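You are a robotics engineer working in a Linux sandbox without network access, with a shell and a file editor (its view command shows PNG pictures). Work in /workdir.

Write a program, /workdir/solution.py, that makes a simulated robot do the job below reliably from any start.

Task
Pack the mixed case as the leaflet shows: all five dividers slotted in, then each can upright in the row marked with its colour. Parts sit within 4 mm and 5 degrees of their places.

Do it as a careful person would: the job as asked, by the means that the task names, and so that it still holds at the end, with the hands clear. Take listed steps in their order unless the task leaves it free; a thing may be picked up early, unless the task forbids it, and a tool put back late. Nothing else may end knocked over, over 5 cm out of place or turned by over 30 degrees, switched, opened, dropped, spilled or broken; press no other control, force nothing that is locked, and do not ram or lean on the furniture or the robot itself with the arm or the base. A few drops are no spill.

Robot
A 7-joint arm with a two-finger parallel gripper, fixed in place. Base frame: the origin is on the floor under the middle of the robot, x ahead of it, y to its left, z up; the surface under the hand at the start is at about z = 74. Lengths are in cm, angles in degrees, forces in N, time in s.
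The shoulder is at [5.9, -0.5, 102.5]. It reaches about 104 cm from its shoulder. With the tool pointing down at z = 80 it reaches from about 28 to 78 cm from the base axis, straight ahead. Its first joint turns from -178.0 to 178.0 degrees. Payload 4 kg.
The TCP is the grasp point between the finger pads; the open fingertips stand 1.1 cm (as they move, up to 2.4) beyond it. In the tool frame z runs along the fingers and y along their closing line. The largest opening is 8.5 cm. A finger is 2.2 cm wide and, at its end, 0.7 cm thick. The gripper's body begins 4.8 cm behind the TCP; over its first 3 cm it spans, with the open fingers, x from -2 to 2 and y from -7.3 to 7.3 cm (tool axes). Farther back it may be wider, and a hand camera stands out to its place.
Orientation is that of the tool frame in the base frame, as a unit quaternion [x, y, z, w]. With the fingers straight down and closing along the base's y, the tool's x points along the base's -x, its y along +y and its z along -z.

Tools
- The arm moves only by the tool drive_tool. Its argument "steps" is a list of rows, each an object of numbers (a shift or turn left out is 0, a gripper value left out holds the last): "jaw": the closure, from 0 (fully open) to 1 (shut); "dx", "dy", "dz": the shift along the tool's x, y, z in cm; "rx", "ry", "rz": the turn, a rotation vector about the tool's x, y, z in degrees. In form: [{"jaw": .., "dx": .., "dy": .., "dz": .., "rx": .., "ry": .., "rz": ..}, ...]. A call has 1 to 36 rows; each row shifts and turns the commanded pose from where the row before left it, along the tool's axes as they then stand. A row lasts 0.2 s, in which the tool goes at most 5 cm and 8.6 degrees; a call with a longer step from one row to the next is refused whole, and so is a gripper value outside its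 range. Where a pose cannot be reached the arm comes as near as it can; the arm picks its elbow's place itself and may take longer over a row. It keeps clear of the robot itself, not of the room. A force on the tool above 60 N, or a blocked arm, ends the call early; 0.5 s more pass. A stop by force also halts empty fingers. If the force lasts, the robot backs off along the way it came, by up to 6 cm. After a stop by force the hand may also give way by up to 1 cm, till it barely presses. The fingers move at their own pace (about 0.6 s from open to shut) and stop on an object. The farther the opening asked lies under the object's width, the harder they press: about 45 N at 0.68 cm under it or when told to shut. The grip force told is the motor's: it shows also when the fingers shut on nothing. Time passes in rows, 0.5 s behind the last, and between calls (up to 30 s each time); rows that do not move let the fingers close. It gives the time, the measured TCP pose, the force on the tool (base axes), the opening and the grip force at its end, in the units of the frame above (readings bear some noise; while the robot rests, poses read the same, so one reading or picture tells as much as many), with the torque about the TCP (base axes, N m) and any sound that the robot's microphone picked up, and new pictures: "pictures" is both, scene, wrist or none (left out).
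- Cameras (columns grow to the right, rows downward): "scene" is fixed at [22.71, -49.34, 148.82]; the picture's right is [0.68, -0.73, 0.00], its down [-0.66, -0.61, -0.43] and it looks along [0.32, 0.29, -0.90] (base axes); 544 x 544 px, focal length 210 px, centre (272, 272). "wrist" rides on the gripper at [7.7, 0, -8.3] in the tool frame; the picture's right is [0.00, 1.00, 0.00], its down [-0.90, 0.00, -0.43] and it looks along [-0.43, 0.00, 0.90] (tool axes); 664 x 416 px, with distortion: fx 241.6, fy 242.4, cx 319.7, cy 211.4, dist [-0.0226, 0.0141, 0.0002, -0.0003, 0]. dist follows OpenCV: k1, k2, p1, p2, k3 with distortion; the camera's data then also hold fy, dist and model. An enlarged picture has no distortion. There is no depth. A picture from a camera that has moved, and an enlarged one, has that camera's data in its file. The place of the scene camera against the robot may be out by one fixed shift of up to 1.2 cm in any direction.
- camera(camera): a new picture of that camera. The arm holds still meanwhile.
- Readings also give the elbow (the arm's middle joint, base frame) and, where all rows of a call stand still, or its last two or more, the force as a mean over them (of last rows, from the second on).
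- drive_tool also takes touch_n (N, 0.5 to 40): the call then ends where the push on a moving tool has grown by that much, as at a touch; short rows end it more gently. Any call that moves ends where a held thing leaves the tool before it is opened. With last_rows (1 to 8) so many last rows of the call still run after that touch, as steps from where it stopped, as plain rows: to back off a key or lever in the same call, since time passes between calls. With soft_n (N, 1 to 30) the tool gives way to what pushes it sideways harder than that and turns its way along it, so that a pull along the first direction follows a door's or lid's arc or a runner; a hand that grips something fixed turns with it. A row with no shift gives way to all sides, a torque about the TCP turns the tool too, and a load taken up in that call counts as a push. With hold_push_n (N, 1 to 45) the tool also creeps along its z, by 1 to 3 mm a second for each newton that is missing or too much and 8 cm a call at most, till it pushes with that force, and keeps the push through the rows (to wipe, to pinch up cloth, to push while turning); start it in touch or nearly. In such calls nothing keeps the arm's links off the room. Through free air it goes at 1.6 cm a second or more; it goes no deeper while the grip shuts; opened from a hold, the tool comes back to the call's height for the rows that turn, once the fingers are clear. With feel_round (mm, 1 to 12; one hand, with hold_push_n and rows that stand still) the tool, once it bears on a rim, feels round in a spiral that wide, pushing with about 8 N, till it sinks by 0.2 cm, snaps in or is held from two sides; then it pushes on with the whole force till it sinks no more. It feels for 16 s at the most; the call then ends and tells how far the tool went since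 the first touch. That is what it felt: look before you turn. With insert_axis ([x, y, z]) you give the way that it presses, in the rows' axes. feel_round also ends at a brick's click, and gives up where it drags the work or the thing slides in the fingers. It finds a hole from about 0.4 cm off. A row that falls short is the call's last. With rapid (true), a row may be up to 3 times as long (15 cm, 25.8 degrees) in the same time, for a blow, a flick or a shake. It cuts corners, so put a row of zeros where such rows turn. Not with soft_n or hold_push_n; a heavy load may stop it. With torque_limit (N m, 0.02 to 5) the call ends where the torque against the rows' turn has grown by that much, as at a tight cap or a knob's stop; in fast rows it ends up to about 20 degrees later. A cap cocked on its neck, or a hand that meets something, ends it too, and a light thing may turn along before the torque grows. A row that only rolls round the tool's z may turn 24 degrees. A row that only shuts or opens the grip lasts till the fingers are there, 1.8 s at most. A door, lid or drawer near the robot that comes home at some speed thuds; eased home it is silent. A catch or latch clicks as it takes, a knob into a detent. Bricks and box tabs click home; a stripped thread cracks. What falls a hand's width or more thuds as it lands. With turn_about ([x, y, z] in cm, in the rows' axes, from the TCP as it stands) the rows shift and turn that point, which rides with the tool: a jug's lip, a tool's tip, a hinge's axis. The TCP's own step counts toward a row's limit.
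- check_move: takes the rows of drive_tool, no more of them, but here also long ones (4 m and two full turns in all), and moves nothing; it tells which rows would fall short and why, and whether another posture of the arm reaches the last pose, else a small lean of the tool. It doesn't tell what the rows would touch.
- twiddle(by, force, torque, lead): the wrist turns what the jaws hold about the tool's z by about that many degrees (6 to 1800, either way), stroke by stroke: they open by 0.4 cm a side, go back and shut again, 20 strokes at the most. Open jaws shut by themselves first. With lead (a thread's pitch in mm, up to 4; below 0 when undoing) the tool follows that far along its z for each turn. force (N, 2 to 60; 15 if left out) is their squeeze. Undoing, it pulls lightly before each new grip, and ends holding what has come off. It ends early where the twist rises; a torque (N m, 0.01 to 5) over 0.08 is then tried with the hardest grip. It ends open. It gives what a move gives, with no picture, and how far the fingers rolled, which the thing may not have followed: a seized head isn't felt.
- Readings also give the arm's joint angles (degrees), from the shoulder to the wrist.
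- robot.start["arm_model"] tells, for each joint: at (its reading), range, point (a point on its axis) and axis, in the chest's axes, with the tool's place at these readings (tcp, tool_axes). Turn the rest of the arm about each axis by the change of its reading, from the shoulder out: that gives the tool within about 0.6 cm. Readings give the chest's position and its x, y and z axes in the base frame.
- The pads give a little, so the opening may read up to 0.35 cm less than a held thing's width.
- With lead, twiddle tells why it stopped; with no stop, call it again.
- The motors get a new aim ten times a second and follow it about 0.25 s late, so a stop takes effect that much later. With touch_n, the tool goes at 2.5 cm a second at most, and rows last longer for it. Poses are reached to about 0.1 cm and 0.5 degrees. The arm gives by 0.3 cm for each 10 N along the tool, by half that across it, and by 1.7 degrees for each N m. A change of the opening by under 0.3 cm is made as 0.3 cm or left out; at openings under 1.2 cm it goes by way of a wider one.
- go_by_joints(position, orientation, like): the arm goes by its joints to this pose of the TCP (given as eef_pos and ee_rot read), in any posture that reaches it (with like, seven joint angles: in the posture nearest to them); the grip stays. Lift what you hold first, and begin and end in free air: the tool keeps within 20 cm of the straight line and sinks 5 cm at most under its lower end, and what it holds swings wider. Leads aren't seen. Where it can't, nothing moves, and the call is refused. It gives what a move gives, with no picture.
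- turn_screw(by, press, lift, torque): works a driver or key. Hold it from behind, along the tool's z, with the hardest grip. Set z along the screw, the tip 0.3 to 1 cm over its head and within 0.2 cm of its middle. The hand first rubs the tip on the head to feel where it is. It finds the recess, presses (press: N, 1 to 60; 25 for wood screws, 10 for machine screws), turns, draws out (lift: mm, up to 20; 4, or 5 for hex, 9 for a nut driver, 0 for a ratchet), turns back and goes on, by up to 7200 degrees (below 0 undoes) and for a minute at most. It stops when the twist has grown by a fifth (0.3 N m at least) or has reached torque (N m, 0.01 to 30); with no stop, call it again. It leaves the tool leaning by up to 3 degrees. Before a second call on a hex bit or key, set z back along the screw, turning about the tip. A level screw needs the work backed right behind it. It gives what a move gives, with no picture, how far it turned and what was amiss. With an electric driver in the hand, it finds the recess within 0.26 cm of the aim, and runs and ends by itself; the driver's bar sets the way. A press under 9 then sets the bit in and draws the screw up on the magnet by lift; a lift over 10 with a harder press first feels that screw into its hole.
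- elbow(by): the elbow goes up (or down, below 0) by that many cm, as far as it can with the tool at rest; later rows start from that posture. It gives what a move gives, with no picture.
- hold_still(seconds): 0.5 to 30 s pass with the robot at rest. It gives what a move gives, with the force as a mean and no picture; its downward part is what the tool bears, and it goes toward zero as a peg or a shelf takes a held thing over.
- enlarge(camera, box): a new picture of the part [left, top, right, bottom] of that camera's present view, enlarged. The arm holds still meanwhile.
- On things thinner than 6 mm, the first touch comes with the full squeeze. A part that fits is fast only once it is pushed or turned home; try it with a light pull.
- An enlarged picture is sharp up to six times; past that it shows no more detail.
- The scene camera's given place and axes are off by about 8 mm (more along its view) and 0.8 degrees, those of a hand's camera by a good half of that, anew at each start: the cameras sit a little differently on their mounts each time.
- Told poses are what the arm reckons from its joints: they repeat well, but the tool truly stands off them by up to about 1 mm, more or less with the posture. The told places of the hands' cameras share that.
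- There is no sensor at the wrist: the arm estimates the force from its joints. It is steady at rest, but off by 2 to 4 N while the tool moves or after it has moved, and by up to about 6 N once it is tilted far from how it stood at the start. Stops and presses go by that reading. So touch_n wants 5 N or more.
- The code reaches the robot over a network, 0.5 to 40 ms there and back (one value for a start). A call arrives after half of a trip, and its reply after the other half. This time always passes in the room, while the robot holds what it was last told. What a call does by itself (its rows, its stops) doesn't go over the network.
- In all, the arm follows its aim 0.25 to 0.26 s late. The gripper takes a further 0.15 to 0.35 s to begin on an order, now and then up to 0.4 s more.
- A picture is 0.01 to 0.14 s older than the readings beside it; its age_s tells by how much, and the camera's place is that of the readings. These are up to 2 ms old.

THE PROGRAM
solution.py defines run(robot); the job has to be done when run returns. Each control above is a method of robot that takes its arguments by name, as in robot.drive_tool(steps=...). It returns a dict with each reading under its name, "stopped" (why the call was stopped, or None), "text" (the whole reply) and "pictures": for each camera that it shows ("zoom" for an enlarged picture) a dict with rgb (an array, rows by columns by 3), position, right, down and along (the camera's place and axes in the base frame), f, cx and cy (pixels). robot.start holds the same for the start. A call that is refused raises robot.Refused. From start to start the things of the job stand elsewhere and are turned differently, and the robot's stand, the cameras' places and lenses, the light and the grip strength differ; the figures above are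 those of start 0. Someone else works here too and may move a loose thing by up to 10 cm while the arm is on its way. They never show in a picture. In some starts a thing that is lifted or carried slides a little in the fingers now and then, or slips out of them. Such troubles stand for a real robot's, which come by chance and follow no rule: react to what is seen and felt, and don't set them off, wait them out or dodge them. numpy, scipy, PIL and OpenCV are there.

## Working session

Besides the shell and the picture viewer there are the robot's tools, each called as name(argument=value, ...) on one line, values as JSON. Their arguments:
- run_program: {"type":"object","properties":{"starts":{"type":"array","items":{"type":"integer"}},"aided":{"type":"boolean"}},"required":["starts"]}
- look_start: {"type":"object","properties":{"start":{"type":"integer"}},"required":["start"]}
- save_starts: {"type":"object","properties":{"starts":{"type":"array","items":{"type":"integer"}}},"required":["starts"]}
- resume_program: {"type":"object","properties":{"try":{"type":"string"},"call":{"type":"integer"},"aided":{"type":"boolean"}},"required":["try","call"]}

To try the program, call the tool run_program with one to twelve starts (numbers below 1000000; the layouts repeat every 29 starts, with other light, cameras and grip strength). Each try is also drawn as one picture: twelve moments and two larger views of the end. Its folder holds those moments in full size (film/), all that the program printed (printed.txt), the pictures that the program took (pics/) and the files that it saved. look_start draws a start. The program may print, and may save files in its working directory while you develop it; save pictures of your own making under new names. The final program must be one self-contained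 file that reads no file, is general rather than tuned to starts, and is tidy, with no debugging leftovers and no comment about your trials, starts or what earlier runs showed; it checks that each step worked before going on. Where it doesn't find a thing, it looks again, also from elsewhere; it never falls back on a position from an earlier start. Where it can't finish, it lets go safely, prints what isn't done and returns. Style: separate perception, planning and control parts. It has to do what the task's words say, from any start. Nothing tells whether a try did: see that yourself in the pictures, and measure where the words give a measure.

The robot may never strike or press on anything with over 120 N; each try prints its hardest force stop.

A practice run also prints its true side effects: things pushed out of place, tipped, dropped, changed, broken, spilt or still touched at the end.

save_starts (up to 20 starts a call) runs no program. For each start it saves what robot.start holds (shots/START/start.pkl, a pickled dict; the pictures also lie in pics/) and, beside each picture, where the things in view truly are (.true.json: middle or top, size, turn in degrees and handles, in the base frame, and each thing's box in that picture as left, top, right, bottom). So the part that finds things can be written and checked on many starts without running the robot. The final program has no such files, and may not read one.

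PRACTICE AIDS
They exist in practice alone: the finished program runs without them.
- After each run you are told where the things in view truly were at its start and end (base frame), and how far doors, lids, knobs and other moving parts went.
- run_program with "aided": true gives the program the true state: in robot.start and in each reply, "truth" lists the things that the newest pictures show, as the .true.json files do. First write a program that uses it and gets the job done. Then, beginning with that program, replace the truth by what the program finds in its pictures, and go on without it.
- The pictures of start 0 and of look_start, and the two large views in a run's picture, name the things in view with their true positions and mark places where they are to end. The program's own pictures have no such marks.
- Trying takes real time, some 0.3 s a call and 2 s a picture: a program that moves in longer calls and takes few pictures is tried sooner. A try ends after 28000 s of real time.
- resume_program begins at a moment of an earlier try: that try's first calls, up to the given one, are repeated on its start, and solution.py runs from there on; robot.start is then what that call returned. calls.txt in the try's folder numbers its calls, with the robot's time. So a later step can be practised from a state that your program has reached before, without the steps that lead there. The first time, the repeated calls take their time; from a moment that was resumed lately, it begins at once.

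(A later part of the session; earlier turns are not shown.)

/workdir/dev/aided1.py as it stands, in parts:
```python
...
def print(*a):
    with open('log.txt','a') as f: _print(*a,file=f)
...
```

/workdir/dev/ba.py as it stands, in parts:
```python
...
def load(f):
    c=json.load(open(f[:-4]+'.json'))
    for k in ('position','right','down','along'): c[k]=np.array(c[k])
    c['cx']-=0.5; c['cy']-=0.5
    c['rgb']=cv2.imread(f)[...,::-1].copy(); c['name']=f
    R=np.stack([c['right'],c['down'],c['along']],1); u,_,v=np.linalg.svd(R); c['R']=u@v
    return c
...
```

```bash
cd /workdir; cat dev/ba.py; cat dev/mont.py; cat dev/inhand.py; ls runs/010_start4 runs/010_start4/pics | head -120
```

```text
import numpy as np,cv2,json,glob,sys,pickle
from scipy.spatial.transform import Rotation as Rot
from scipy.optimize import least_squares
np.set_printoptions(suppress=True,precision=3,linewidth=200)
def load(f):
    c=json.load(open(f[:-4]+'.json'))
    for k in ('position','right','down','along'): c[k]=np.array(c[k])
    c['cx']-=0.5; c['cy']-=0.5
    c['rgb']=cv2.imread(f)[...,::-1].copy(); c['name']=f
    R=np.stack([c['right'],c['down'],c['along']],1); u,_,v=np.linalg.svd(R); c['R']=u@v
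    return c
def norm(c,uv):
    K=np.array([[c['f'],0,c['cx']],[0,c.get('fy',c['f']),c['cy']],[0,0,1]])
    return cv2.undistortPoints(np.array(uv,float).reshape(-1,1,2),K,np.array(c.get('dist',[0,0,0,0,0]),float)).reshape(-1,2)
def pose(c,x):
    return c['position']+c['R']@x[:3], c['R']@Rot.from_rotvec(x[3:6],degrees=True).as_matrix()
def ba(cs,free=False):
    sift=cv2.SIFT_create(contrastThreshold=0.02,enable_precise_upscale=True)
    F=[]
    for c in cs:
        g=cv2.cvtColor(c['rgb'],cv2.COLOR_RGB2GRAY); k,d=sift.detectAndCompute(g,None)
        uv=np.array([p.pt for p in k]); F.append((uv,norm(c,uv),d))
    M=[]
    for i in range(len(cs)):
        for j in range(i):
            m=cv2.BFMatcher().knnMatch(F[i][2],F[j][2],2)
            for a,b in m:
                if a.distance<0.7*b.distance and np.linalg.norm(F[i][0][a.queryIdx]-F[j][0][a.trainIdx])>8:
                    M.append((i,j,*F[i][1][a.queryIdx],*F[j][1][a.trainIdx]))
    M=np.array(M); I=M[:,0].astype(int);J=M[:,1].astype(int)
    def res(x,sel):
        P=[pose(c,x) for c in cs]; C=np.array([p[0] for p in P]); R=np.array([p[1] for p in P])
        m=M[sel]; s=1+x[6] if free else 1; o=x[7:9]/241 if free else 0
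        a=np.einsum('nij,nj->ni',R[I[sel]],np.c_[(m[:,2:4]+o)*s,np.ones(len(m))]); b=np.einsum('nij,nj->ni',R[J[sel]],np.c_[(m[:,4:6]+o)*s,np.ones(len(m))])
        t=C[I[sel]]-C[J[sel]]
        na=np.cross(t,b); nb=np.cross(t,a); e=(a*na).sum(1)
        return 241*e/np.sqrt((na**2).sum(1)+(nb**2).sum(1))
    x=np.zeros(9 if free else 6); sel=np.ones(len(M),bool)
    for th in (15,5,2,1):
        sel=np.abs(res(x,np.ones(len(M),bool)))<th
        x=least_squares(res,x,args=(sel,),loss='soft_l1',f_scale=th/4).x
        print(th,sel.sum(),len(M),x,np.std(res(x,sel)))
    return x
def project(c,x,P):
    C,R=pose(c,x); d=(np.asarray(P,float)-C)@R; a,b=d[...,0]/d[...,2],d[...,1]/d[...,2]
    if 'dist' in c:
        k=c['dist']; r2=a*a+b*b; g=1+k[0]*r2+k[1]*r2*r2
        a,b=a*g+2*k[2]*a*b+k[3]*(r2+2*a*a),b*g+k[2]*(r2+2*b*b)+2*k[3]*a*b
    return np.stack([a*c['f']+c['cx'],b*c.get('fy',c['f'])+c['cy']],-1)
def rect(c,x,O,A,B,ar,br,res,grid=1.0):
    a=np.arange(ar[0],ar[1],res); b=np.arange(br[1],br[0],-res)
    P=np.array(O)+a[None,:,None]*np.array(A)+b[:,None,None]*np.array(B)
    uv=project(c,x,P).astype('f4'); im=cv2.remap(c['rgb'][...,::-1].copy(),uv[...,0],uv[...,1],cv2.INTER_CUBIC)
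    if grid:
        o=im.copy()
        for g in np.arange(np.ceil(ar[0]/grid)*grid,ar[1],grid):
            u=int(round((g-ar[0])/res)); cv2.line(o,(u,0),(u,len(b)),(0,255,0),1); cv2.putText(im,'%g'%round(g,2),(u+2,10),0,0.35,(0,255,255))
        for g in np.arange(np.ceil(br[0]/grid)*grid,br[1],grid):
            v=int(round((br[1]-g)/res)); cv2.line(o,(0,v),(len(a),v),(0,255,0),1); cv2.putText(im,'%g'%round(g,2),(2,v-2),0,0.35,(0,255,255))
        im=cv2.addWeighted(im,0.8,o,0.2,0)
    return im
def tri(x,obs):
    A=np.zeros((3,3));b=np.zeros(3);L=[]
    for c,uv in obs:
        C,R=pose(c,x); d=R@np.r_[norm(c,uv)[0],1]; d/=np.linalg.norm(d); M=np.eye(3)-np.outer(d,d); A+=M;b+=M@C
    return np.linalg.solve(A,b)
def hit(c,x,uv,O,n):
    C,R=pose(c,x); d=np.c_[norm(c,uv),np.ones(len(np.reshape(uv,(-1,2))))]@R.T
    return C+d*(((np.array(O)-C)@n)/(d@n))[:,None]
if __name__=='__main__':
    cs=[load(f) for f in sorted(glob.glob(sys.argv[1]+'/pics/*wrist.png'))]
    x=ba(cs); ba(cs,True)
    pickle.dump(x,open('/tmp/x.pkl','wb'))
import sys,cv2,numpy as np
def mont(files,out,cols=2,scale=1.0):
    ims=[cv2.imread(f) if isinstance(f,str) else f for f in files]
    h=max(i.shape[0] for i in ims); w=max(i.shape[1] for i in ims)
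    rows=(len(ims)+cols-1)//cols
    M=np.zeros((h*rows,w*cols,3),np.uint8)
    for k,i in enumerate(ims):
        y,x=(k//cols)*h,(k%cols)*w
        M[y:y+i.shape[0],x:x+i.shape[1]]=i
        if isinstance(files[k],str): cv2.putText(M,'/'.join(files[k].split('/')[-3::2]),(x+4,y+14),0,0.45,(0,255,255),1)
    if scale!=1: M=cv2.resize(M,None,fx=scale,fy=scale,interpolation=cv2.INTER_AREA if scale<1 else cv2.INTER_CUBIC)
    cv2.imwrite(out,M)
if __name__=='__main__':
    mont(sys.argv[4:],sys.argv[1],int(sys.argv[2]),float(sys.argv[3]))
import json,sys,numpy as np
from scipy.spatial.transform import Rotation as Rot
np.set_printoptions(suppress=True,linewidth=200,precision=1)
for run in sys.argv[1:]:
    D=json.load(open(run+'/data.json')); held=None; print(run)
    for d in D:
        p=np.array(d['eef_pos']); R=Rot.from_quat(d['ee_rot']).as_matrix()
        if 'grip' in d['tag']:
            t=min(d['truth'],key=lambda t:np.linalg.norm(np.array(t['centre'])-p)+100*(t['name']=='can case' or 'holder' in t['name'])); held=t['name']; ref=(np.array(t['centre'])-p)@R; last=ref; lt=0
        elif held:
            c=[t for t in d['truth'] if t['name']==held]
            if c:
                t=min(c,key=lambda t:np.linalg.norm((np.array(t['centre'])-p)@R-last)); rel=(np.array(t['centre'])-p)@R
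                if np.linalg.norm(rel-last)>0.3 or abs(t['tilt']-lt)>1: print('  ',d['n'],d['tag'],held,'shift',rel-ref,'tilt',t['tilt'],'w',d['width'],'F',d['gripper_force'],'z',p[2],d['text'][:0]); last=rel; lt=t['tilt']
            if d['tag']=='jaw': held=None
    for l in sorted({l for d in D for l in d['text'].split('\n') if 'sound' in l or 'stopped' in l and 'changed by as much' not in l}): print('  ',l[:250])
runs/010_start4:
calls.txt
data.json
film
film.png
log.txt
pics
printed.txt
solution.py

runs/010_start4/pics:
000_scene.json
000_scene.png
000_wrist.json
000_wrist.png
004_wrist.json
004_wrist.png
006_wrist.json
006_wrist.png
008_wrist.json
008_wrist.png
011_wrist.json
011_wrist.png
013_wrist.json
013_wrist.png
015_wrist.json
015_wrist.png
018_wrist.json
018_wrist.png
020_wrist.json
020_wrist.png
022_wrist.json
022_wrist.png
025_wrist.json
025_wrist.png
027_wrist.json
027_wrist.png
033_wrist.json
033_wrist.png
038_wrist.json
038_wrist.png
042_wrist.json
042_wrist.png
050_wrist.json
050_wrist.png
056_wrist.json
056_wrist.png
061_wrist.json
061_wrist.png
064_wrist.json
064_wrist.png
071_wrist.json
071_wrist.png
077_wrist.json
077_wrist.png
082_wrist.json
082_wrist.png
086_wrist.json
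086_wrist.png
093_wrist.json
093_wrist.png
099_wrist.json
099_wrist.png
103_wrist.json
103_wrist.png
107_wrist.json
107_wrist.png
114_wrist.json
114_wrist.png
119_wrist.json
119_wrist.png
124_wrist.json
124_wrist.png
127_wrist.json
127_wrist.png
134_wrist.json
134_wrist.png
139_wrist.json
139_wrist.png
144_wrist.json
144_wrist.png
152_wrist.json
152_wrist.png
157_wrist.json
157_wrist.png
161_wrist.json
161_wrist.png
169_wrist.json
169_wrist.png
174_wrist.json
174_wrist.png
178_wrist.json
178_wrist.png
186_wrist.json
186_wrist.png
191_wrist.json
191_wrist.png
195_wrist.json
195_wrist.png
203_wrist.json
203_wrist.png
207_wrist.json
207_wrist.png
211_wrist.json
211_wrist.png
219_wrist.json
219_wrist.png
221_wrist.json
221_wrist.png
225_wrist.json
225_wrist.png
230_wrist.json
230_wrist.png
238_wrist.json
238_wrist.png
242_wrist.json
242_wrist.png
246_wrist.json
246_wrist.png
254_wrist.json
```

View /workdir/runs/010_start4/film.png

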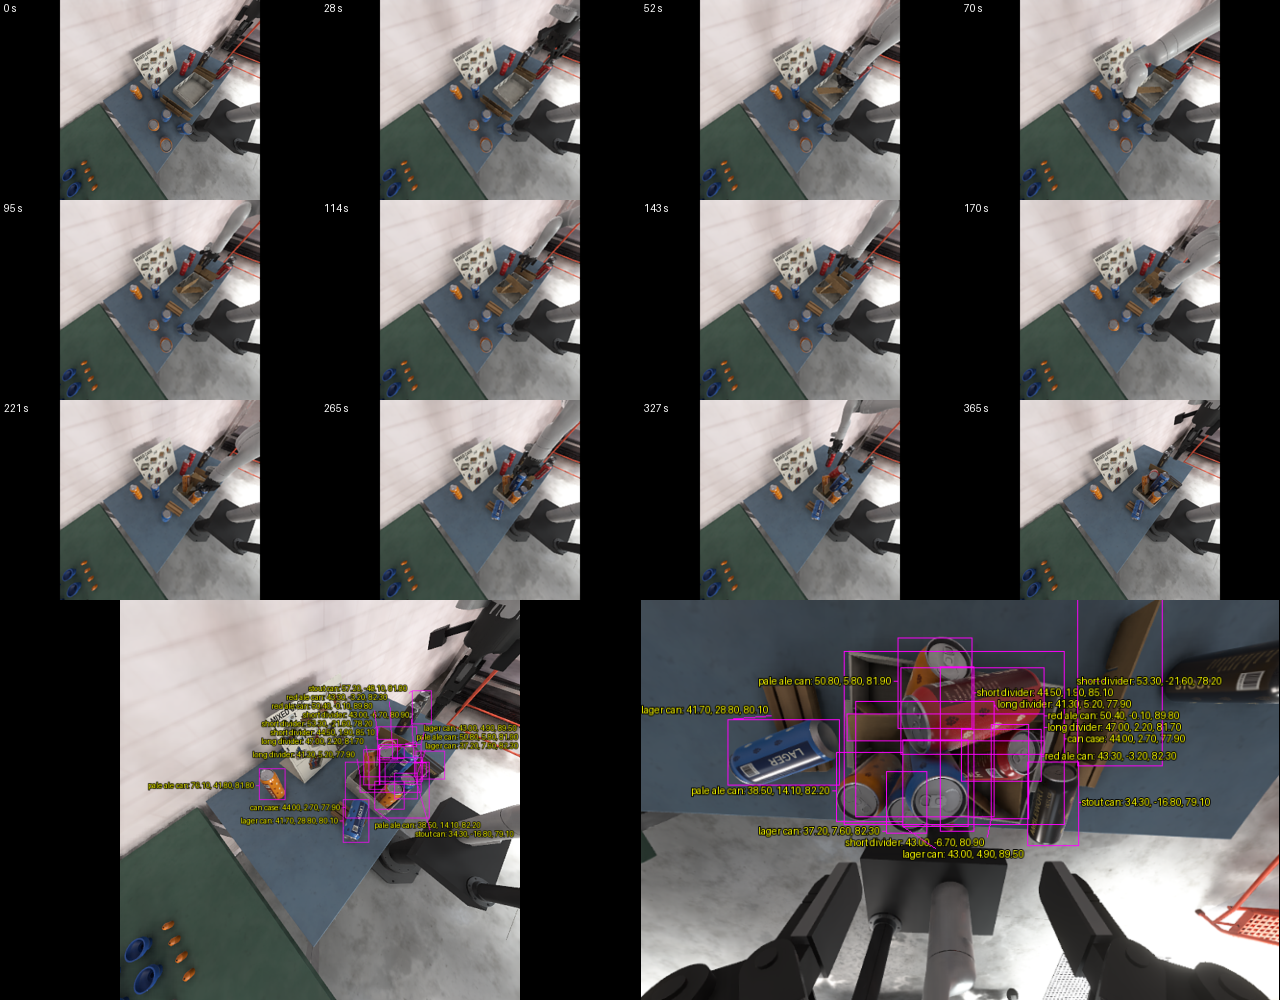

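```bash
cd /workdir; rm -f /tmp/m.png; python3 dev/mont.py /tmp/m.png 3 0.9 runs/010_start4/pics/0{04,06,08,11,13,15,18,20,22,25,27,33}_wrist.png; head -60 runs/010_start4/log.txt | cut -c1-220
```

```text
1 go [ 43.37 -11.02 112.  ] 180 0.0 err [0.01 0.   0.01] [0. 0. 0.] F [0.4, 0.0, -0.8] w 8.51 1.2 
4 go [ 47.45 -27.96 120.  ] 56 10 err [0.02 0.1  0.01] [-0.31 -0.31 -0.45] F [1.3, -2.4, -0.2] w 8.51 16.1 
6 go [ 55.24  -8.68 120.  ] 80 10 err [ 0.04 -0.09  0.07] [-0.12  0.11  0.33] F [-0.2, -2.5, 0.8] w 8.51 18.4 
8 go [ 54.51  12.1  120.  ] 104 10 err [-0.06  0.01  0.03] [ 0.06 -0.02  0.23] F [0.9, -1.0, 0.4] w 8.51 19.9 
10 go [ 45.4   30.78 120.  ] 128 10 err [-0.05 -0.14  0.13] [ 0.09 -0.2  -0.35] F [1.1, -0.5, 1.3] w 8.51 21.5 
12 go [ 45.75  -0.01 106.49] 124 10 err [-0.    0.3  -0.17] [-0.04  0.42 -0.03] F [1.4, -1.8, 0.5] w 8.51 24.4 
14 go [ 42.41   0.42 107.7 ] 54 0 err [-0.07 -0.12 -0.11] [0.   0.   0.32] F [1.9, -0.9, 0.4] w 8.51 27.7 
16 go [ 39.54   2.29 105.22] 4 25 err [-0.04  0.02  0.02] [ 0.07  0.32 -0.06] F [0.8, 0.8, 0.7] w 8.51 29.9 
18 go [ 42.49   4.84 107.7 ] -56 0 err [ 0.04 -0.05 -0.06] [-0.41 -0.04 -0.14] F [1.0, 0.2, -0.1] w 8.51 32.3 
20 go [ 45.93   6.55 105.57] -116 20 err [0.03 0.02 0.06] [ 0.14 -0.22  0.08] F [0.4, -0.6, 1.6] w 8.51 34.6 
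22 go [ 41.81  26.24 102.  ] 5 0 err [ 0.03  0.03 -0.04] [ 0.01 -0.34 -0.16] F [0.3, 0.4, 0.2] w 8.51 38.6 
24 jaw 2.0 2.0 0.1 [0.6, -0.3, 0.1] [ 41.84  26.23 101.96]
DIV long divider 3.6 3.097483130606899
25 go [48.39 26.81 86.  ] 5 0.0 err [-0.02  0.09  0.05] [-0.11 -0.12 -0.04] F [0.7, -0.6, 1.8] w 2.0 41.9 
26 down [48.39 26.81 82.  ] 5 0.0 err [ 0.05  0.04 -0.02] [0.33 0.24 0.07] F [1.0, -0.7, 0.3] w 2.0 44.0 
27 jaw 0 0.29 19.2 [1.1, -1.1, 0.2] [48.44 26.83 82.01]
29 lift [48.39 26.81 87.01] 5 0.0 err [ 0.02 -0.    0.07] [-0.    0.11  0.07] F [1.8, -0.9, 1.7] w 0.29 46.5 
30 lift [ 48.39  26.81 100.  ] 5 0.0 err [-0.05  0.05 -0.05] [-0.    0.11 -0.04] F [0.8, -0.3, 0.3] w 0.29 48.1 
31 carry [ 40.73   6.55 100.  ] 85 0.0 err [0.96 2.39 0.12] [-0.32  0.01  9.38] F [0.9, 1.3, 1.7] w 0.0 50.6 stopped in row 10: the held thing left the tool; the commanded pose is now the measured one
33 go [40.73  6.55 90.01] 85 0.0 err [-0.03  0.06 -0.02] [ 0.25  0.23 -0.06] F [1.3, -1.0, 1.9] w 0.0 52.0 
34 go [40.73  6.55 89.71] 85 0.0 err [-0.   -0.04  0.05] [-0.25 -0.07  0.11] F [0.5, -0.8, 1.4] w 0.0 52.7 
36 insert [40.73  6.55 80.51] 85 0.0 err [0.04 0.04 0.25] [-0.25 -0.07 -0.06] F [0.3, -2.4, 7.5] w 0.0 57.0 
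SEAT -1.25
37 jaw 2 1.95 0.1 [0.0, -0.1, 2.4] [40.69  6.61 80.95]
38 go [ 40.69   6.61 102.  ] 85 -0.0704632570771829 err [ 0.15 -0.06 -0.45] [ 0.4  -0.03  0.16] F [-0.8, -0.3, 1.0] w 2.0 60.8 
39 jaw 8.5 8.51 0.0 [-0.8, -0.4, 0.9] [ 40.83   6.55 101.56]
40 go [ 41.51  29.54 102.  ] 5 0 err [-0.09 -0.02  0.03] [ 0.34  0.01 -0.04] F [-0.1, -1.2, 0.1] w 8.51 65.2 
42 jaw 2.0 2.03 0.0 [0.2, -1.8, 1.5] [ 41.45  29.55 102.05]
DIV long divider 7 1.7963651580207933
43 go [51.47 30.51 86.  ] 5 0.0 err [ 0.04 -0.09 -0.08] [-0.34 -0.13 -0.04] F [-0.2, -0.9, 1.2] w 2.03 68.3 
44 down [51.47 30.51 82.  ] 5 0.0 err [-0.01  0.11  0.09] [-0.13  0.34 -0.04] F [0.6, -1.3, 0.1] w 2.03 70.4 
45 jaw 0 0.29 19.3 [1.6, 0.2, 0.6] [51.48 30.59 82.1 ]
47 lift [51.47 30.51 87.1 ] 5 0.0 err [-0.   -0.04  0.07] [ 0.34  0.01 -0.04] F [1.1, -1.0, 0.3] w 0.29 73.1 
48 lift [ 51.47  30.51 100.  ] 5 0.0 err [ 0.01 -0.   -0.02] [ 0.01 -0.23 -0.04] F [1.2, -0.9, 0.9] w 0.29 74.6 
49 carry [ 48.2    9.27 100.  ] 85 0.0 err [0.01 0.03 0.02] [ 0.07 -0.25  0.11] F [0.6, -1.0, 2.1] w 0.29 77.3 
51 go [48.3   9.27 90.1 ] 85 0.0 err [ 0.02  0.05 -0.04] [-0.08  0.08  0.11] F [0.1, 0.9, 1.5] w 0.29 78.7 
52 go [48.3   9.27 89.8 ] 85 0.0 err [ 0.06 -0.04  0.03] [-0.08  0.08 -0.38] F [-0.6, -1.8, 1.8] w 0.29 79.4 
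54 insert [48.3   9.27 80.6 ] 85 0.0 err [-0.02 -0.08  8.15] [-0.15  0.17 -0.3 ] F [1.1, -1.5, 0.9] w 0.29 80.9 stopped in row 3: the force on the tool changed by as much as was asked; the commanded pose now lies on the 
SEAT 6.650000000000006
55 jaw 2 2.0 0.0 [1.0, -1.5, 0.7] [48.27  9.18 88.75]
56 go [ 48.27   9.18 102.  ] 85 0.1684458887646687 err [ 0.08  0.07 -0.01] [-0.23  0.08 -0.  ] F [-0.4, -1.4, 1.7] w 2.0 83.2 
57 jaw 8.5 8.51 0.0 [-0.1, -0.4, 0.7] [ 48.29   9.26 101.98]
58 go [ 42.5 -17.4 102. ] 0 0 err [-0.12  0.01 -0.03] [0.23 0.   0.23] F [0.3, -1.5, 1.1] w 8.51 87.5 
60 jaw 2.0 2.0 0.0 [-0.5, -0.5, -0.5] [ 42.46 -17.36 101.98]
DIV short divider 3.6 5.012940840466522
61 go [ 49.1 -17.4  86. ] 0 0.0 err [0.07 0.06 0.04] [-0.   -0.11 -0.23] F [1.6, -0.6, 1.0] w 2.0 90.3 
62 down [ 49.1 -17.4  82. ] 0 0.0 err [ 0.   -0.05 -0.04] [ 0.    0.   -0.23] F [-0.2, -1.3, 1.4] w 2.0 92.5 
63 jaw 0 0.29 19.0 [-0.2, -1.7, 0.1] [ 49.13 -17.43  81.97]
65 lift [ 49.1  -17.4   86.97] 0 0.0 err [-0.04  0.04 -0.02] [-0.34  0.    0.11] F [-0.3, 0.1, -0.2] w 0.29 95.0 
66 lift [ 49.1 -17.4 100. ] 0 0.0 err [ 0.02 -0.04  0.02] [ 0.46 -0.    0.11] F [2.1, 0.4, -0.1] w 0.29 96.5 
67 carry [ 47.72   2.28 100.  ] -5 0.0 err [-0.07 -0.   -0.1 ] [-0.22  0.24 -0.19] F [0.3, -0.6, 1.6] w 0.29 98.2 
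69 go [47.82  2.38 89.97] -5 0.0 err [-0.1  -0.01 -0.07] [-0.23 -0.1  -0.3 ] F [0.6, -2.1, 0.6] w 0.29 99.5 
70 go [47.82  2.38 89.67] -5 0.0 err [ 0.08 -0.04  0.03] [-0.12 -0.11  0.27] F [0.1, -1.3, -0.4] w 0.29 100.3 
72 insert [47.82  2.38 80.47] -5 0.0 err [0.06 0.02 8.38] [0.12 0.22 0.27] F [1.1, -1.8, 2.4] w 0.29 101.6 stopped in row 2: the force on the tool changed by as much as was asked; the commanded pose now lies on the row's
SEAT 6.8799999999999955
73 jaw 2 2.0 0.0 [1.1, -1.7, 1.4] [47.88  2.39 88.85]
74 go [ 47.88   2.39 102.  ] -5 0.22365600525116264 err [ 0.04 -0.05 -0.06] [ 0.23 -0.23 -0.11] F [1.2, -1.7, -0.5] w 2.0 103.8 
75 jaw 8.5 8.51 0.0 [1.1, -1.5, 0.5] [ 47.94   2.38 101.96]
76 go [ 42.5 -20.8 102. ] 0 0 err [-0.05 -0.1   0.05] [0.23 0.11 0.11] F [0.7, 0.2, 0.7] w 8.51 107.2 
78 jaw 2.0 2.0 0.0 [-0.1, -2.0, 0.3] [ 42.45 -20.85 102.06]
```

View /tmp/m.png

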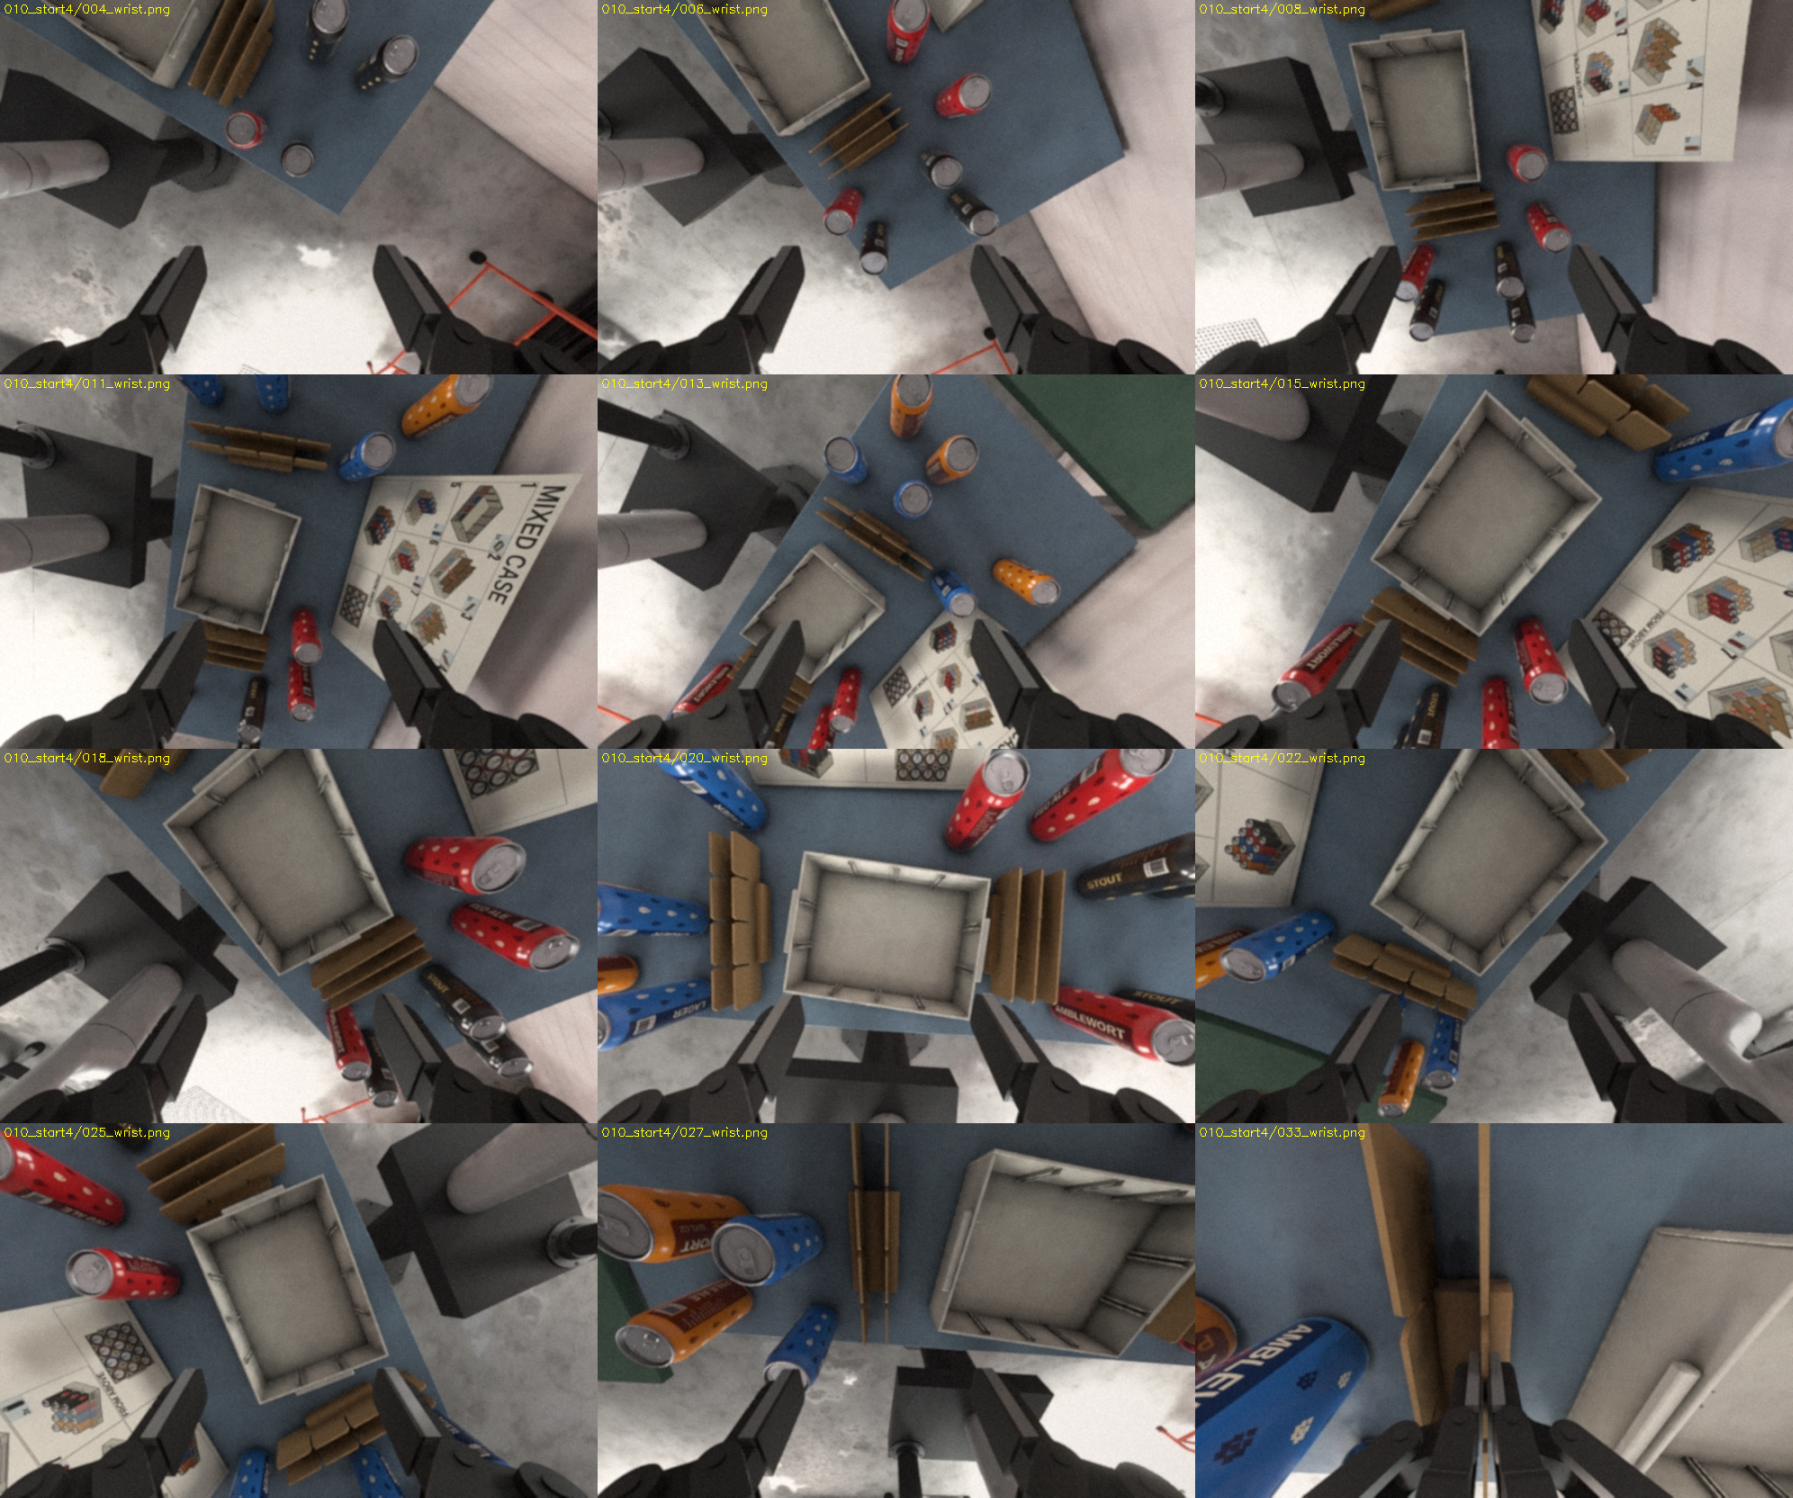

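```bash
cd /workdir; python3 dev/inhand.py runs/009_start3 runs/010_start* | cut -c1-200; sed -n 60,100p runs/010_start4/log.txt | cut -c1-200; python3 - <<'E'
import json
D=json.load(open('runs/010_start4/data.json'))
for n in (28,29,30,31,32,33):
    d=D[n]; print(n,d['tag'],d['t'],d['width'],[ (t['centre'],t['yaw'],t['tilt']) for t in d['truth'] if t['name']=='long divider'])
print(D[31]['text'])
print(D[31]['truth'][0])
E
```

```text
runs/009_start3
   67 carry short divider shift [0.  0.  0.4] tilt 3 w 0.3 F 25.1 z 100.02 
   73 jaw short divider shift [0.1 0.1 2.2] tilt 0 w 2.0 F 0.0 z 83.77 
   91 jaw short divider shift [0.1 0.2 2.1] tilt 0 w 1.96 F 0.0 z 83.78 
   178 lift lager can shift [ 0.2 -0.   3.1] tilt 0 w 5.88 F 29.3 z 90.27 
   179 lift lager can shift [0.2 0.1 3.9] tilt 1 w 5.37 F 29.7 z 104.27 
   244 jaw red ale can shift [-0.1 -0.   0.3] tilt 0 w 7.51 F 0.1 z 87.54 
runs/010_start10
   73 jaw short divider shift [-0.1  0.1  2.2] tilt 0 w 1.97 F 0.0 z 83.82 
   91 jaw short divider shift [0.1 0.  2.2] tilt 0 w 2.01 F 0.1 z 83.8 
runs/010_start12
   33 go long divider shift [ 0.1 -0.   0.4] tilt 3 w 0.28 F 22.1 z 89.94 
   36 insert long divider shift [ 0.3 -0.   0.5] tilt 6 w 0.32 F 21.6 z 87.35 
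   37 jaw long divider shift [0.3 0.  5.9] tilt 0 w 2.0 F 0.1 z 87.46 
   73 jaw short divider shift [ 0.  -0.1  2.2] tilt 0 w 2.0 F 0.1 z 83.8 
   87 go short divider shift [0.  0.  0.4] tilt 3 w 0.28 F 22.0 z 90.02 
   109 jaw short divider shift [-0.1 -0.   2.2] tilt 0 w 2.0 F 0.0 z 83.79 
   150 carry pale ale can shift [-0.1 -0.   1.3] tilt 1 w 6.52 F 26.6 z 104.68 
   242 carry stout can shift [-0.  -0.   0.7] tilt 0 w 6.52 F 26.0 z 104.61 
runs/010_start13
   73 jaw short divider shift [-0.1  0.1  2.2] tilt 0 w 1.99 F 0.1 z 83.86 
   91 jaw short divider shift [-0.   0.2  2.3] tilt 1 w 1.99 F 0.0 z 83.87 
   109 jaw short divider shift [-0.1  0.1  1.3] tilt 0 w 1.99 F 0.0 z 83.87 
runs/010_start2
   73 jaw short divider shift [-0.1 -0.   2.2] tilt 0 w 2.02 F 0.0 z 83.8 
   109 jaw short divider shift [-0.1 -0.   2.3] tilt 0 w 2.02 F 0.0 z 83.81 
runs/010_start4
   31 carry long divider shift [ 0.8  3.5 17.9] tilt 98 w 0.0 F 19.2 z 100.12 
   33 go long divider shift [2.6 3.9 7.8] tilt 98 w 0.0 F 19.1 z 89.99 
   36 insert long divider shift [ 2.5  3.4 -2.6] tilt 71 w 0.0 F 19.4 z 80.76 
   37 jaw long divider shift [ 2.3  4.3 -2. ] tilt 77 w 1.95 F 0.1 z 80.95 
   54 insert long divider shift [0.1 0.1 0.6] tilt 5 w 0.29 F 19.0 z 88.75 
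   55 jaw long divider shift [0.6 0.1 3.3] tilt 17 w 2.0 F 0.0 z 88.75 
   73 jaw short divider shift [-0.5  0.1  0.5] tilt 7 w 2.0 F 0.0 z 88.85 
   83 lift short divider shift [0.1 0.1 5.1] tilt 0 w 0.0 F 18.2 z 87.08 
   84 lift short divider shift [ 0.1  0.1 18.1] tilt 0 w 0.0 F 18.1 z 100.03 
   85 carry short divider shift [-0.3  7.2 11.6] tilt 7 w 0.0 F 18.3 z 99.95 
   87 go short divider shift [-0.3  7.3  1.6] tilt 7 w 0.0 F 18.3 z 90.0 
   91 jaw short divider shift [-0.4  6.8  1.4] tilt 7 w 2.03 F 0.1 z 89.93 
   102 lift short divider shift [ 0.1 -0.1  0.3] tilt 4 w 0.29 F 18.6 z 100.07 
   108 insert short divider shift [ 0.  -0.1  0.1] tilt 2 w 0.29 F 18.2 z 90.07 
   109 jaw short divider shift [ 0.2 -0.2  4.4] tilt 26 w 2.0 F 0.1 z 90.09 
   139 jaw pale ale can shift [5.6 7.  7.8] tilt 42 w 7.55 F 0.2 z 94.57 
   169 jaw lager can shift [ 10.4 -10.3  14.6] tilt 1 w 7.55 F 0.1 z 101.58 
   183 insert lager can shift [-0.5 -0.1  0.1] tilt 6 w 6.53 F 23.5 z 95.8 
   184 jaw lager can shift [-0.3  0.4  0.7] tilt 5 w 7.52 F 0.7 z 95.75 
   196 lift red ale can shift [-4.9 -6.6 19.4] tilt 61 w 2.21 F 2.4 z 104.55 
   197 carry red ale can shift [14.6 25.2 18. ] tilt 0 w 0.0 F 18.6 z 104.51 
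   199 go red ale can shift [14.4 25.4 17.2] tilt 0 w 0.0 F 18.6 z 103.94 
   200 insert red ale can shift [14.4 25.4  3.2] tilt 0 w 0.0 F 18.2 z 89.78 
   215 insert red ale can shift [-0.7 -0.1 -0.1] tilt 10 w 6.53 F 22.2 z 96.96 
   216 jaw red ale can shift [ 0.8 -0.9  1.5] tilt 27 w 7.49 F 0.1 z 97.02 
   227 carry red ale can shift [-0.2 -0.  -0. ] tilt 5 w 6.56 F 23.7 z 104.37 
   230 insert red ale can shift [-0.7 -0.  -0.1] tilt 10 w 6.56 F 24.1 z 98.76 
   231 jaw red ale can shift [5.5 3.5 4.3] tilt 57 w 7.52 F 0.0 z 98.77 
   245 insert stout can shift [-0.2  0.1  0.1] tilt 2 w 6.59 F 24.5 z 95.54 
   246 jaw stout can shift [ 0.8 -0.5  1.8] tilt 16 w 7.6 F 1.5 z 95.56 
   stopped in row 10: the held thing left the tool; the commanded pose is now the measured one
   stopped in row 4: the held thing left the tool; the commanded pose is now the measured one
   stopped in row 6: the held thing left the tool; the commanded pose is now the measured one
runs/010_start6
   73 jaw short divider shift [-0.  -0.   2.2] tilt 0 w 1.99 F 0.0 z 83.77 
   91 jaw short divider shift [-0.  -0.   2.2] tilt 0 w 1.99 F 0.0 z 83.79 
   109 jaw short divider shift [-0.1  0.   2.1] tilt 0 w 1.99 F 0.1 z 83.76 
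runs/010_start7
   73 jaw short divider shift [0.  0.1 2.2] tilt 0 w 2.0 F 0.1 z 83.9 
   84 lift short divider shift [0.1 0.1 0.3] tilt 3 w 0.28 F 32.9 z 100.03 
   109 jaw short divider shift [0.1 0.1 2.3] tilt 0 w 1.96 F 0.1 z 83.87 
   135 carry pale ale can shift [ 0.  -0.1  0.3] tilt 0 w 6.52 F 37.8 z 104.48 
   194 lift lager can shift [-4.2 -9.4 20.8] tilt 90 w 1.2 F 2.5 z 103.0 
   195 carry lager can shift [ 5.  -4.9 17.4] tilt 0 w 0.0 F 30.5 z 104.48 
   197 go lager can shift [ 5.  -5.1 16.8] tilt 0 w 0.0 F 30.6 z 103.98 
   198 insert lager can shift [ 4.9 -4.9 -1.3] tilt 0 w 0.0 F 30.4 z 85.82 
   246 jaw stout can shift [-0.  -0.2  0.3] tilt 0 w 7.48 F 0.0 z 87.25 
   stopped in row 7: the held thing left the tool; the commanded pose is now the measured one
runs/010_start9
   73 jaw short divider shift [0.  0.1 2.3] tilt 0 w 1.95 F 0.1 z 83.82 
   91 jaw short divider shift [0.  0.1 2.3] tilt 0 w 2.0 F 0.1 z 83.79 
   109 jaw short divider shift [-0.  -0.   2.2] tilt 0 w 1.95 F 0.0 z 83.81 
78 jaw 2.0 2.0 0.0 [-0.1, -2.0, 0.3] [ 42.45 -20.85 102.06]
DIV short divider 3.6 6.2896963196502655
79 go [ 49.1 -20.8  86. ] 0 0.0 err [0.04 0.08 0.01] [ 0.   -0.23  0.11] F [2.6, -0.6, 0.7] w 2.0 110.3 
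80 down [ 49.1 -20.8  82. ] 0 0.0 err [ 0.04 -0.01 -0.03] [-0.34  0.11 -0.34] F [0.8, 0.8, 0.5] w 2.0 112.4 
81 jaw 0 0.32 19.0 [0.9, -0.3, 1.8] [ 49.11 -20.89  81.98]
83 lift [ 49.1  -20.8   86.98] 0 0.0 err [0.05 0.01 0.1 ] [-0.34  0.23  0.23] F [1.0, -2.0, 1.3] w 0.0 114.8 stopped in row 4: the held thing left the tool; the commanded pose is now the measured one
84 lift [ 49.1 -20.8 100. ] 0 0.0 err [ 0.01 -0.02  0.03] [0.   0.   0.23] F [1.6, -1.9, -0.2] w 0.0 116.5 
85 carry [ 48.42   9.56 100.  ] -5 0.0 err [-0.12  0.04 -0.05] [-0.24 -0.22 -0.53] F [1.8, -1.3, -0.8] w 0.0 118.8 
87 go [48.42  9.56 89.98] -5 0.0 err [-0.04  0.    0.02] [ 0.34 -0.01 -0.07] F [1.0, -1.4, 0.9] w 0.0 120.2 
88 go [48.42  9.56 89.68] -5 0.0 err [0.05 0.05 0.11] [0.02 0.46 0.5 ] F [1.0, -0.6, 3.5] w 0.0 120.9 
90 insert [48.42  9.56 80.48] -5 0.0 err [0.07 0.03 9.3 ] [0.01 0.34 0.5 ] F [1.1, -1.0, 4.3] w 0.0 122.0 stopped in row 2: the force on the tool changed by as much as was asked; the commanded pose no
SEAT 7.799999999999997
91 jaw 2 2.03 0.1 [-0.7, -1.1, 5.9] [48.49  9.56 89.93]
92 go [ 48.49   9.56 102.  ] -6 0.4577657986459382 err [ 0.01  0.08 -0.15] [0.02 0.   0.  ] F [1.3, -0.1, -0.1] w 2.0 124.2 
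93 jaw 8.5 8.51 0.0 [0.4, -0.6, 2.0] [ 48.52   9.62 101.74]
94 go [ 42.5 -24.2 102. ] 0 0 err [ 0.09 -0.12  0.04] [ 0.34  0.23 -0.  ] F [-0.5, -1.2, 0.4] w 8.51 128.0 
96 jaw 2.0 1.95 0.0 [1.0, 0.1, 0.7] [ 42.58 -24.27 102.01]
DIV short divider 3.6 5.630797027164112
97 go [ 49.1 -24.3  86. ] 0 0.0 err [-0.04  0.11 -0.02] [-0.   -0.23 -0.11] F [0.2, -1.4, 1.2] w 1.95 130.9 
98 down [ 49.1 -24.3  82. ] 0 0.0 err [ 0.02 -0.04  0.01] [-0.   -0.11 -0.  ] F [0.0, -1.0, 1.2] w 1.95 133.0 
99 jaw 0 0.29 19.0 [0.1, -0.3, 1.2] [ 49.12 -24.32  82.01]
101 lift [ 49.1  -24.3   87.01] 0 0.0 err [-0.04 -0.12  0.01] [-0.11  0.23  0.34] F [1.6, -1.9, -1.2] w 0.29 135.5 
102 lift [ 49.1 -24.3 100. ] 0 0.0 err [0.01 0.07 0.07] [ 0.11  0.11 -0.23] F [1.1, 0.7, -0.4] w 0.29 137.2 
103 carry [ 47.18  -4.79 100.  ] -5 0.0 err [-0.01 -0.04 -0.15] [ 0.11 -0.12 -0.07] F [-0.6, -0.6, 0.2] w 0.29 138.9 
105 go [47.18 -4.79 90.01] -5 0.0 err [ 0.01 -0.01  0.16] [-0.23  0.01  0.04] F [0.6, -0.7, 4.4] w 0.29 140.2 
106 go [47.18 -4.79 89.71] -5 0.0 err [ 0.12 -0.01  0.41] [-0.33  0.24  0.04] F [0.5, -0.9, 12.7] w 0.29 140.9 
108 insert [47.18 -4.79 80.51] -5 0.0 err [ 0.2  -0.03  9.56] [0.24 0.22 0.04] F [1.4, -1.3, 1.4] w 0.29 142.0 stopped in row 2: the force on the tool changed by as much as was asked; the commanded po
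SEAT 8.059999999999988
109 jaw 2 2.0 0.1 [1.7, -0.9, 1.3] [47.21 -4.82 90.09]
110 go [ 47.21  -4.82 102.  ] -5 0.2188824486428386 err [0.06 0.03 0.03] [0.24 0.11 0.  ] F [2.3, 0.3, 0.4] w 2.0 144.3 
111 jaw 8.5 8.51 0.0 [0.6, -0.6, -0.3] [ 47.27  -4.82 102.04]
112 go [34.1 51.9 98. ] 62 0.0 err [0.17 0.09 0.12] [0.04 0.16 0.13] F [1.6, -0.5, 2.4] w 8.51 149.3 
CAN pale ale can [34.1 51.9  0. ] 1.6403959895375642
114 go [34.1 51.9 92. ] 62 0.0 err [ 0.02 -0.04  0.07] [0.04 0.16 0.13] F [0.2, -0.9, -0.1] w 8.51 150.3 
115 down [34.1 51.9 86.6] 62 0.0 err [-0.07 -0.03 -0.19] [0.1  0.06 0.13] F [2.1, 0.5, 1.5] w 8.51 153.0 
116 jaw 0 6.56 24.0 [0.7, 0.7, 0.3] [34.07 51.91 86.52]
118 lift [34.1  51.9  89.52] 62 0.0 err [-0.03  0.01 -0.01] [-0.14 -0.22  0.23] F [-0.4, 0.8, -4.6] w 6.56 156.0 
119 lift [ 34.1  51.9 104.5] 62 0.0 err [ 0.03  0.03 -0.11] [-0.14 -0.22  0.07] F [0.2, -1.3, -5.4] w 6.56 157.7 
120 carry [ 37.97  14.09 104.5 ] -50 0.0 err [ 0.1  -0.1  -0.04] [-0.1   0.05 -0.2 ] F [1.0, -0.7, -3.1] w 6.56 161.2 
122 go [ 37.97  14.09 104.  ] -50 0.0 err [ 0.02  0.05 -0.02] [ 0.21 -0.35  0.05] F [-0.4, -0.5, -3.9] w 6.56 162.0 
123 insert [37.97 14.09 85.52] -50 0.0 err [ 0.08 -0.02  1.42] [0.05 0.1  0.05] F [-0.3, -1.7, -3.2] w 6.56 169.8 stopped in row 19: the force on the tool changed by as much as was asked; the commande
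28 pic:div_grip 45.1 0.29 [([44.5, 29.9, 78.3], 5.0, 0), ([44.8, 26.5, 78.3], 5.0, 0)]
29 lift 46.5 0.29 [([44.5, 29.9, 78.3], 5.0, 0), ([44.7, 26.5, 83.4], 5.0, 0)]
30 lift 48.1 0.29 [([44.5, 29.9, 78.3], 5.0, 0), ([44.7, 26.5, 96.3], 5.0, 0)]
31 carry 50.6 0.0 [([44.5, 29.9, 78.3], 5.0, 0), ([44.5, 5.3, 78.5], 56.0, 98)]
32 pic:div_hover 50.6 0.0 [([44.5, 29.9, 78.3], 5.0, 0), ([44.5, 5.3, 78.5], 56.0, 98)]
33 go 52.0 0.0 [([44.5, 29.9, 78.3], 5.0, 0), ([44.5, 5.3, 78.5], 56.0, 98)]
t: 50.6
eef_pos: [41.69, 8.94, 100.12]
ee_rot: [0.79, 0.613, 0.002, 0.002]
force: [0.9, 1.3, 1.7]
ft_torque: [0.09, 0.07, -0.13]
width: 0.0
gripper_force: 19.2
joint angles: [-39.3, 31.8, -81.1, 101.5, 32.8, 75.5, 26.2]
elbow: [22.11, -14.51, 138.62]
joints allow a turn about the tool's z of: [230.0, -180.0]
chest position: [-0.0, -0.0, 102.48]
chest axes: [[1.0, 0.0, 0.0], [0.0, 1.0, 0.0], [0.0, 0.0, 1.0]]
stopped in row 10: the held thing left the tool; the commanded pose is now the measured one
{'name': 'can case', 'centre': [44.0, 2.6, 77.9], 'size': [31.2, 22.0, 7.8], 'yaw': -95.0, 'tilt': 0, 'foot_top_z': [74.0, 81.8]}
```

```bash
cd /workdir; rm -f /tmp/m.png; python3 dev/mont.py /tmp/m.png 3 0.9 runs/010_start4/pics/0{38,42,50,56,61,64}_wrist.png
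```

```text
(no output)
```

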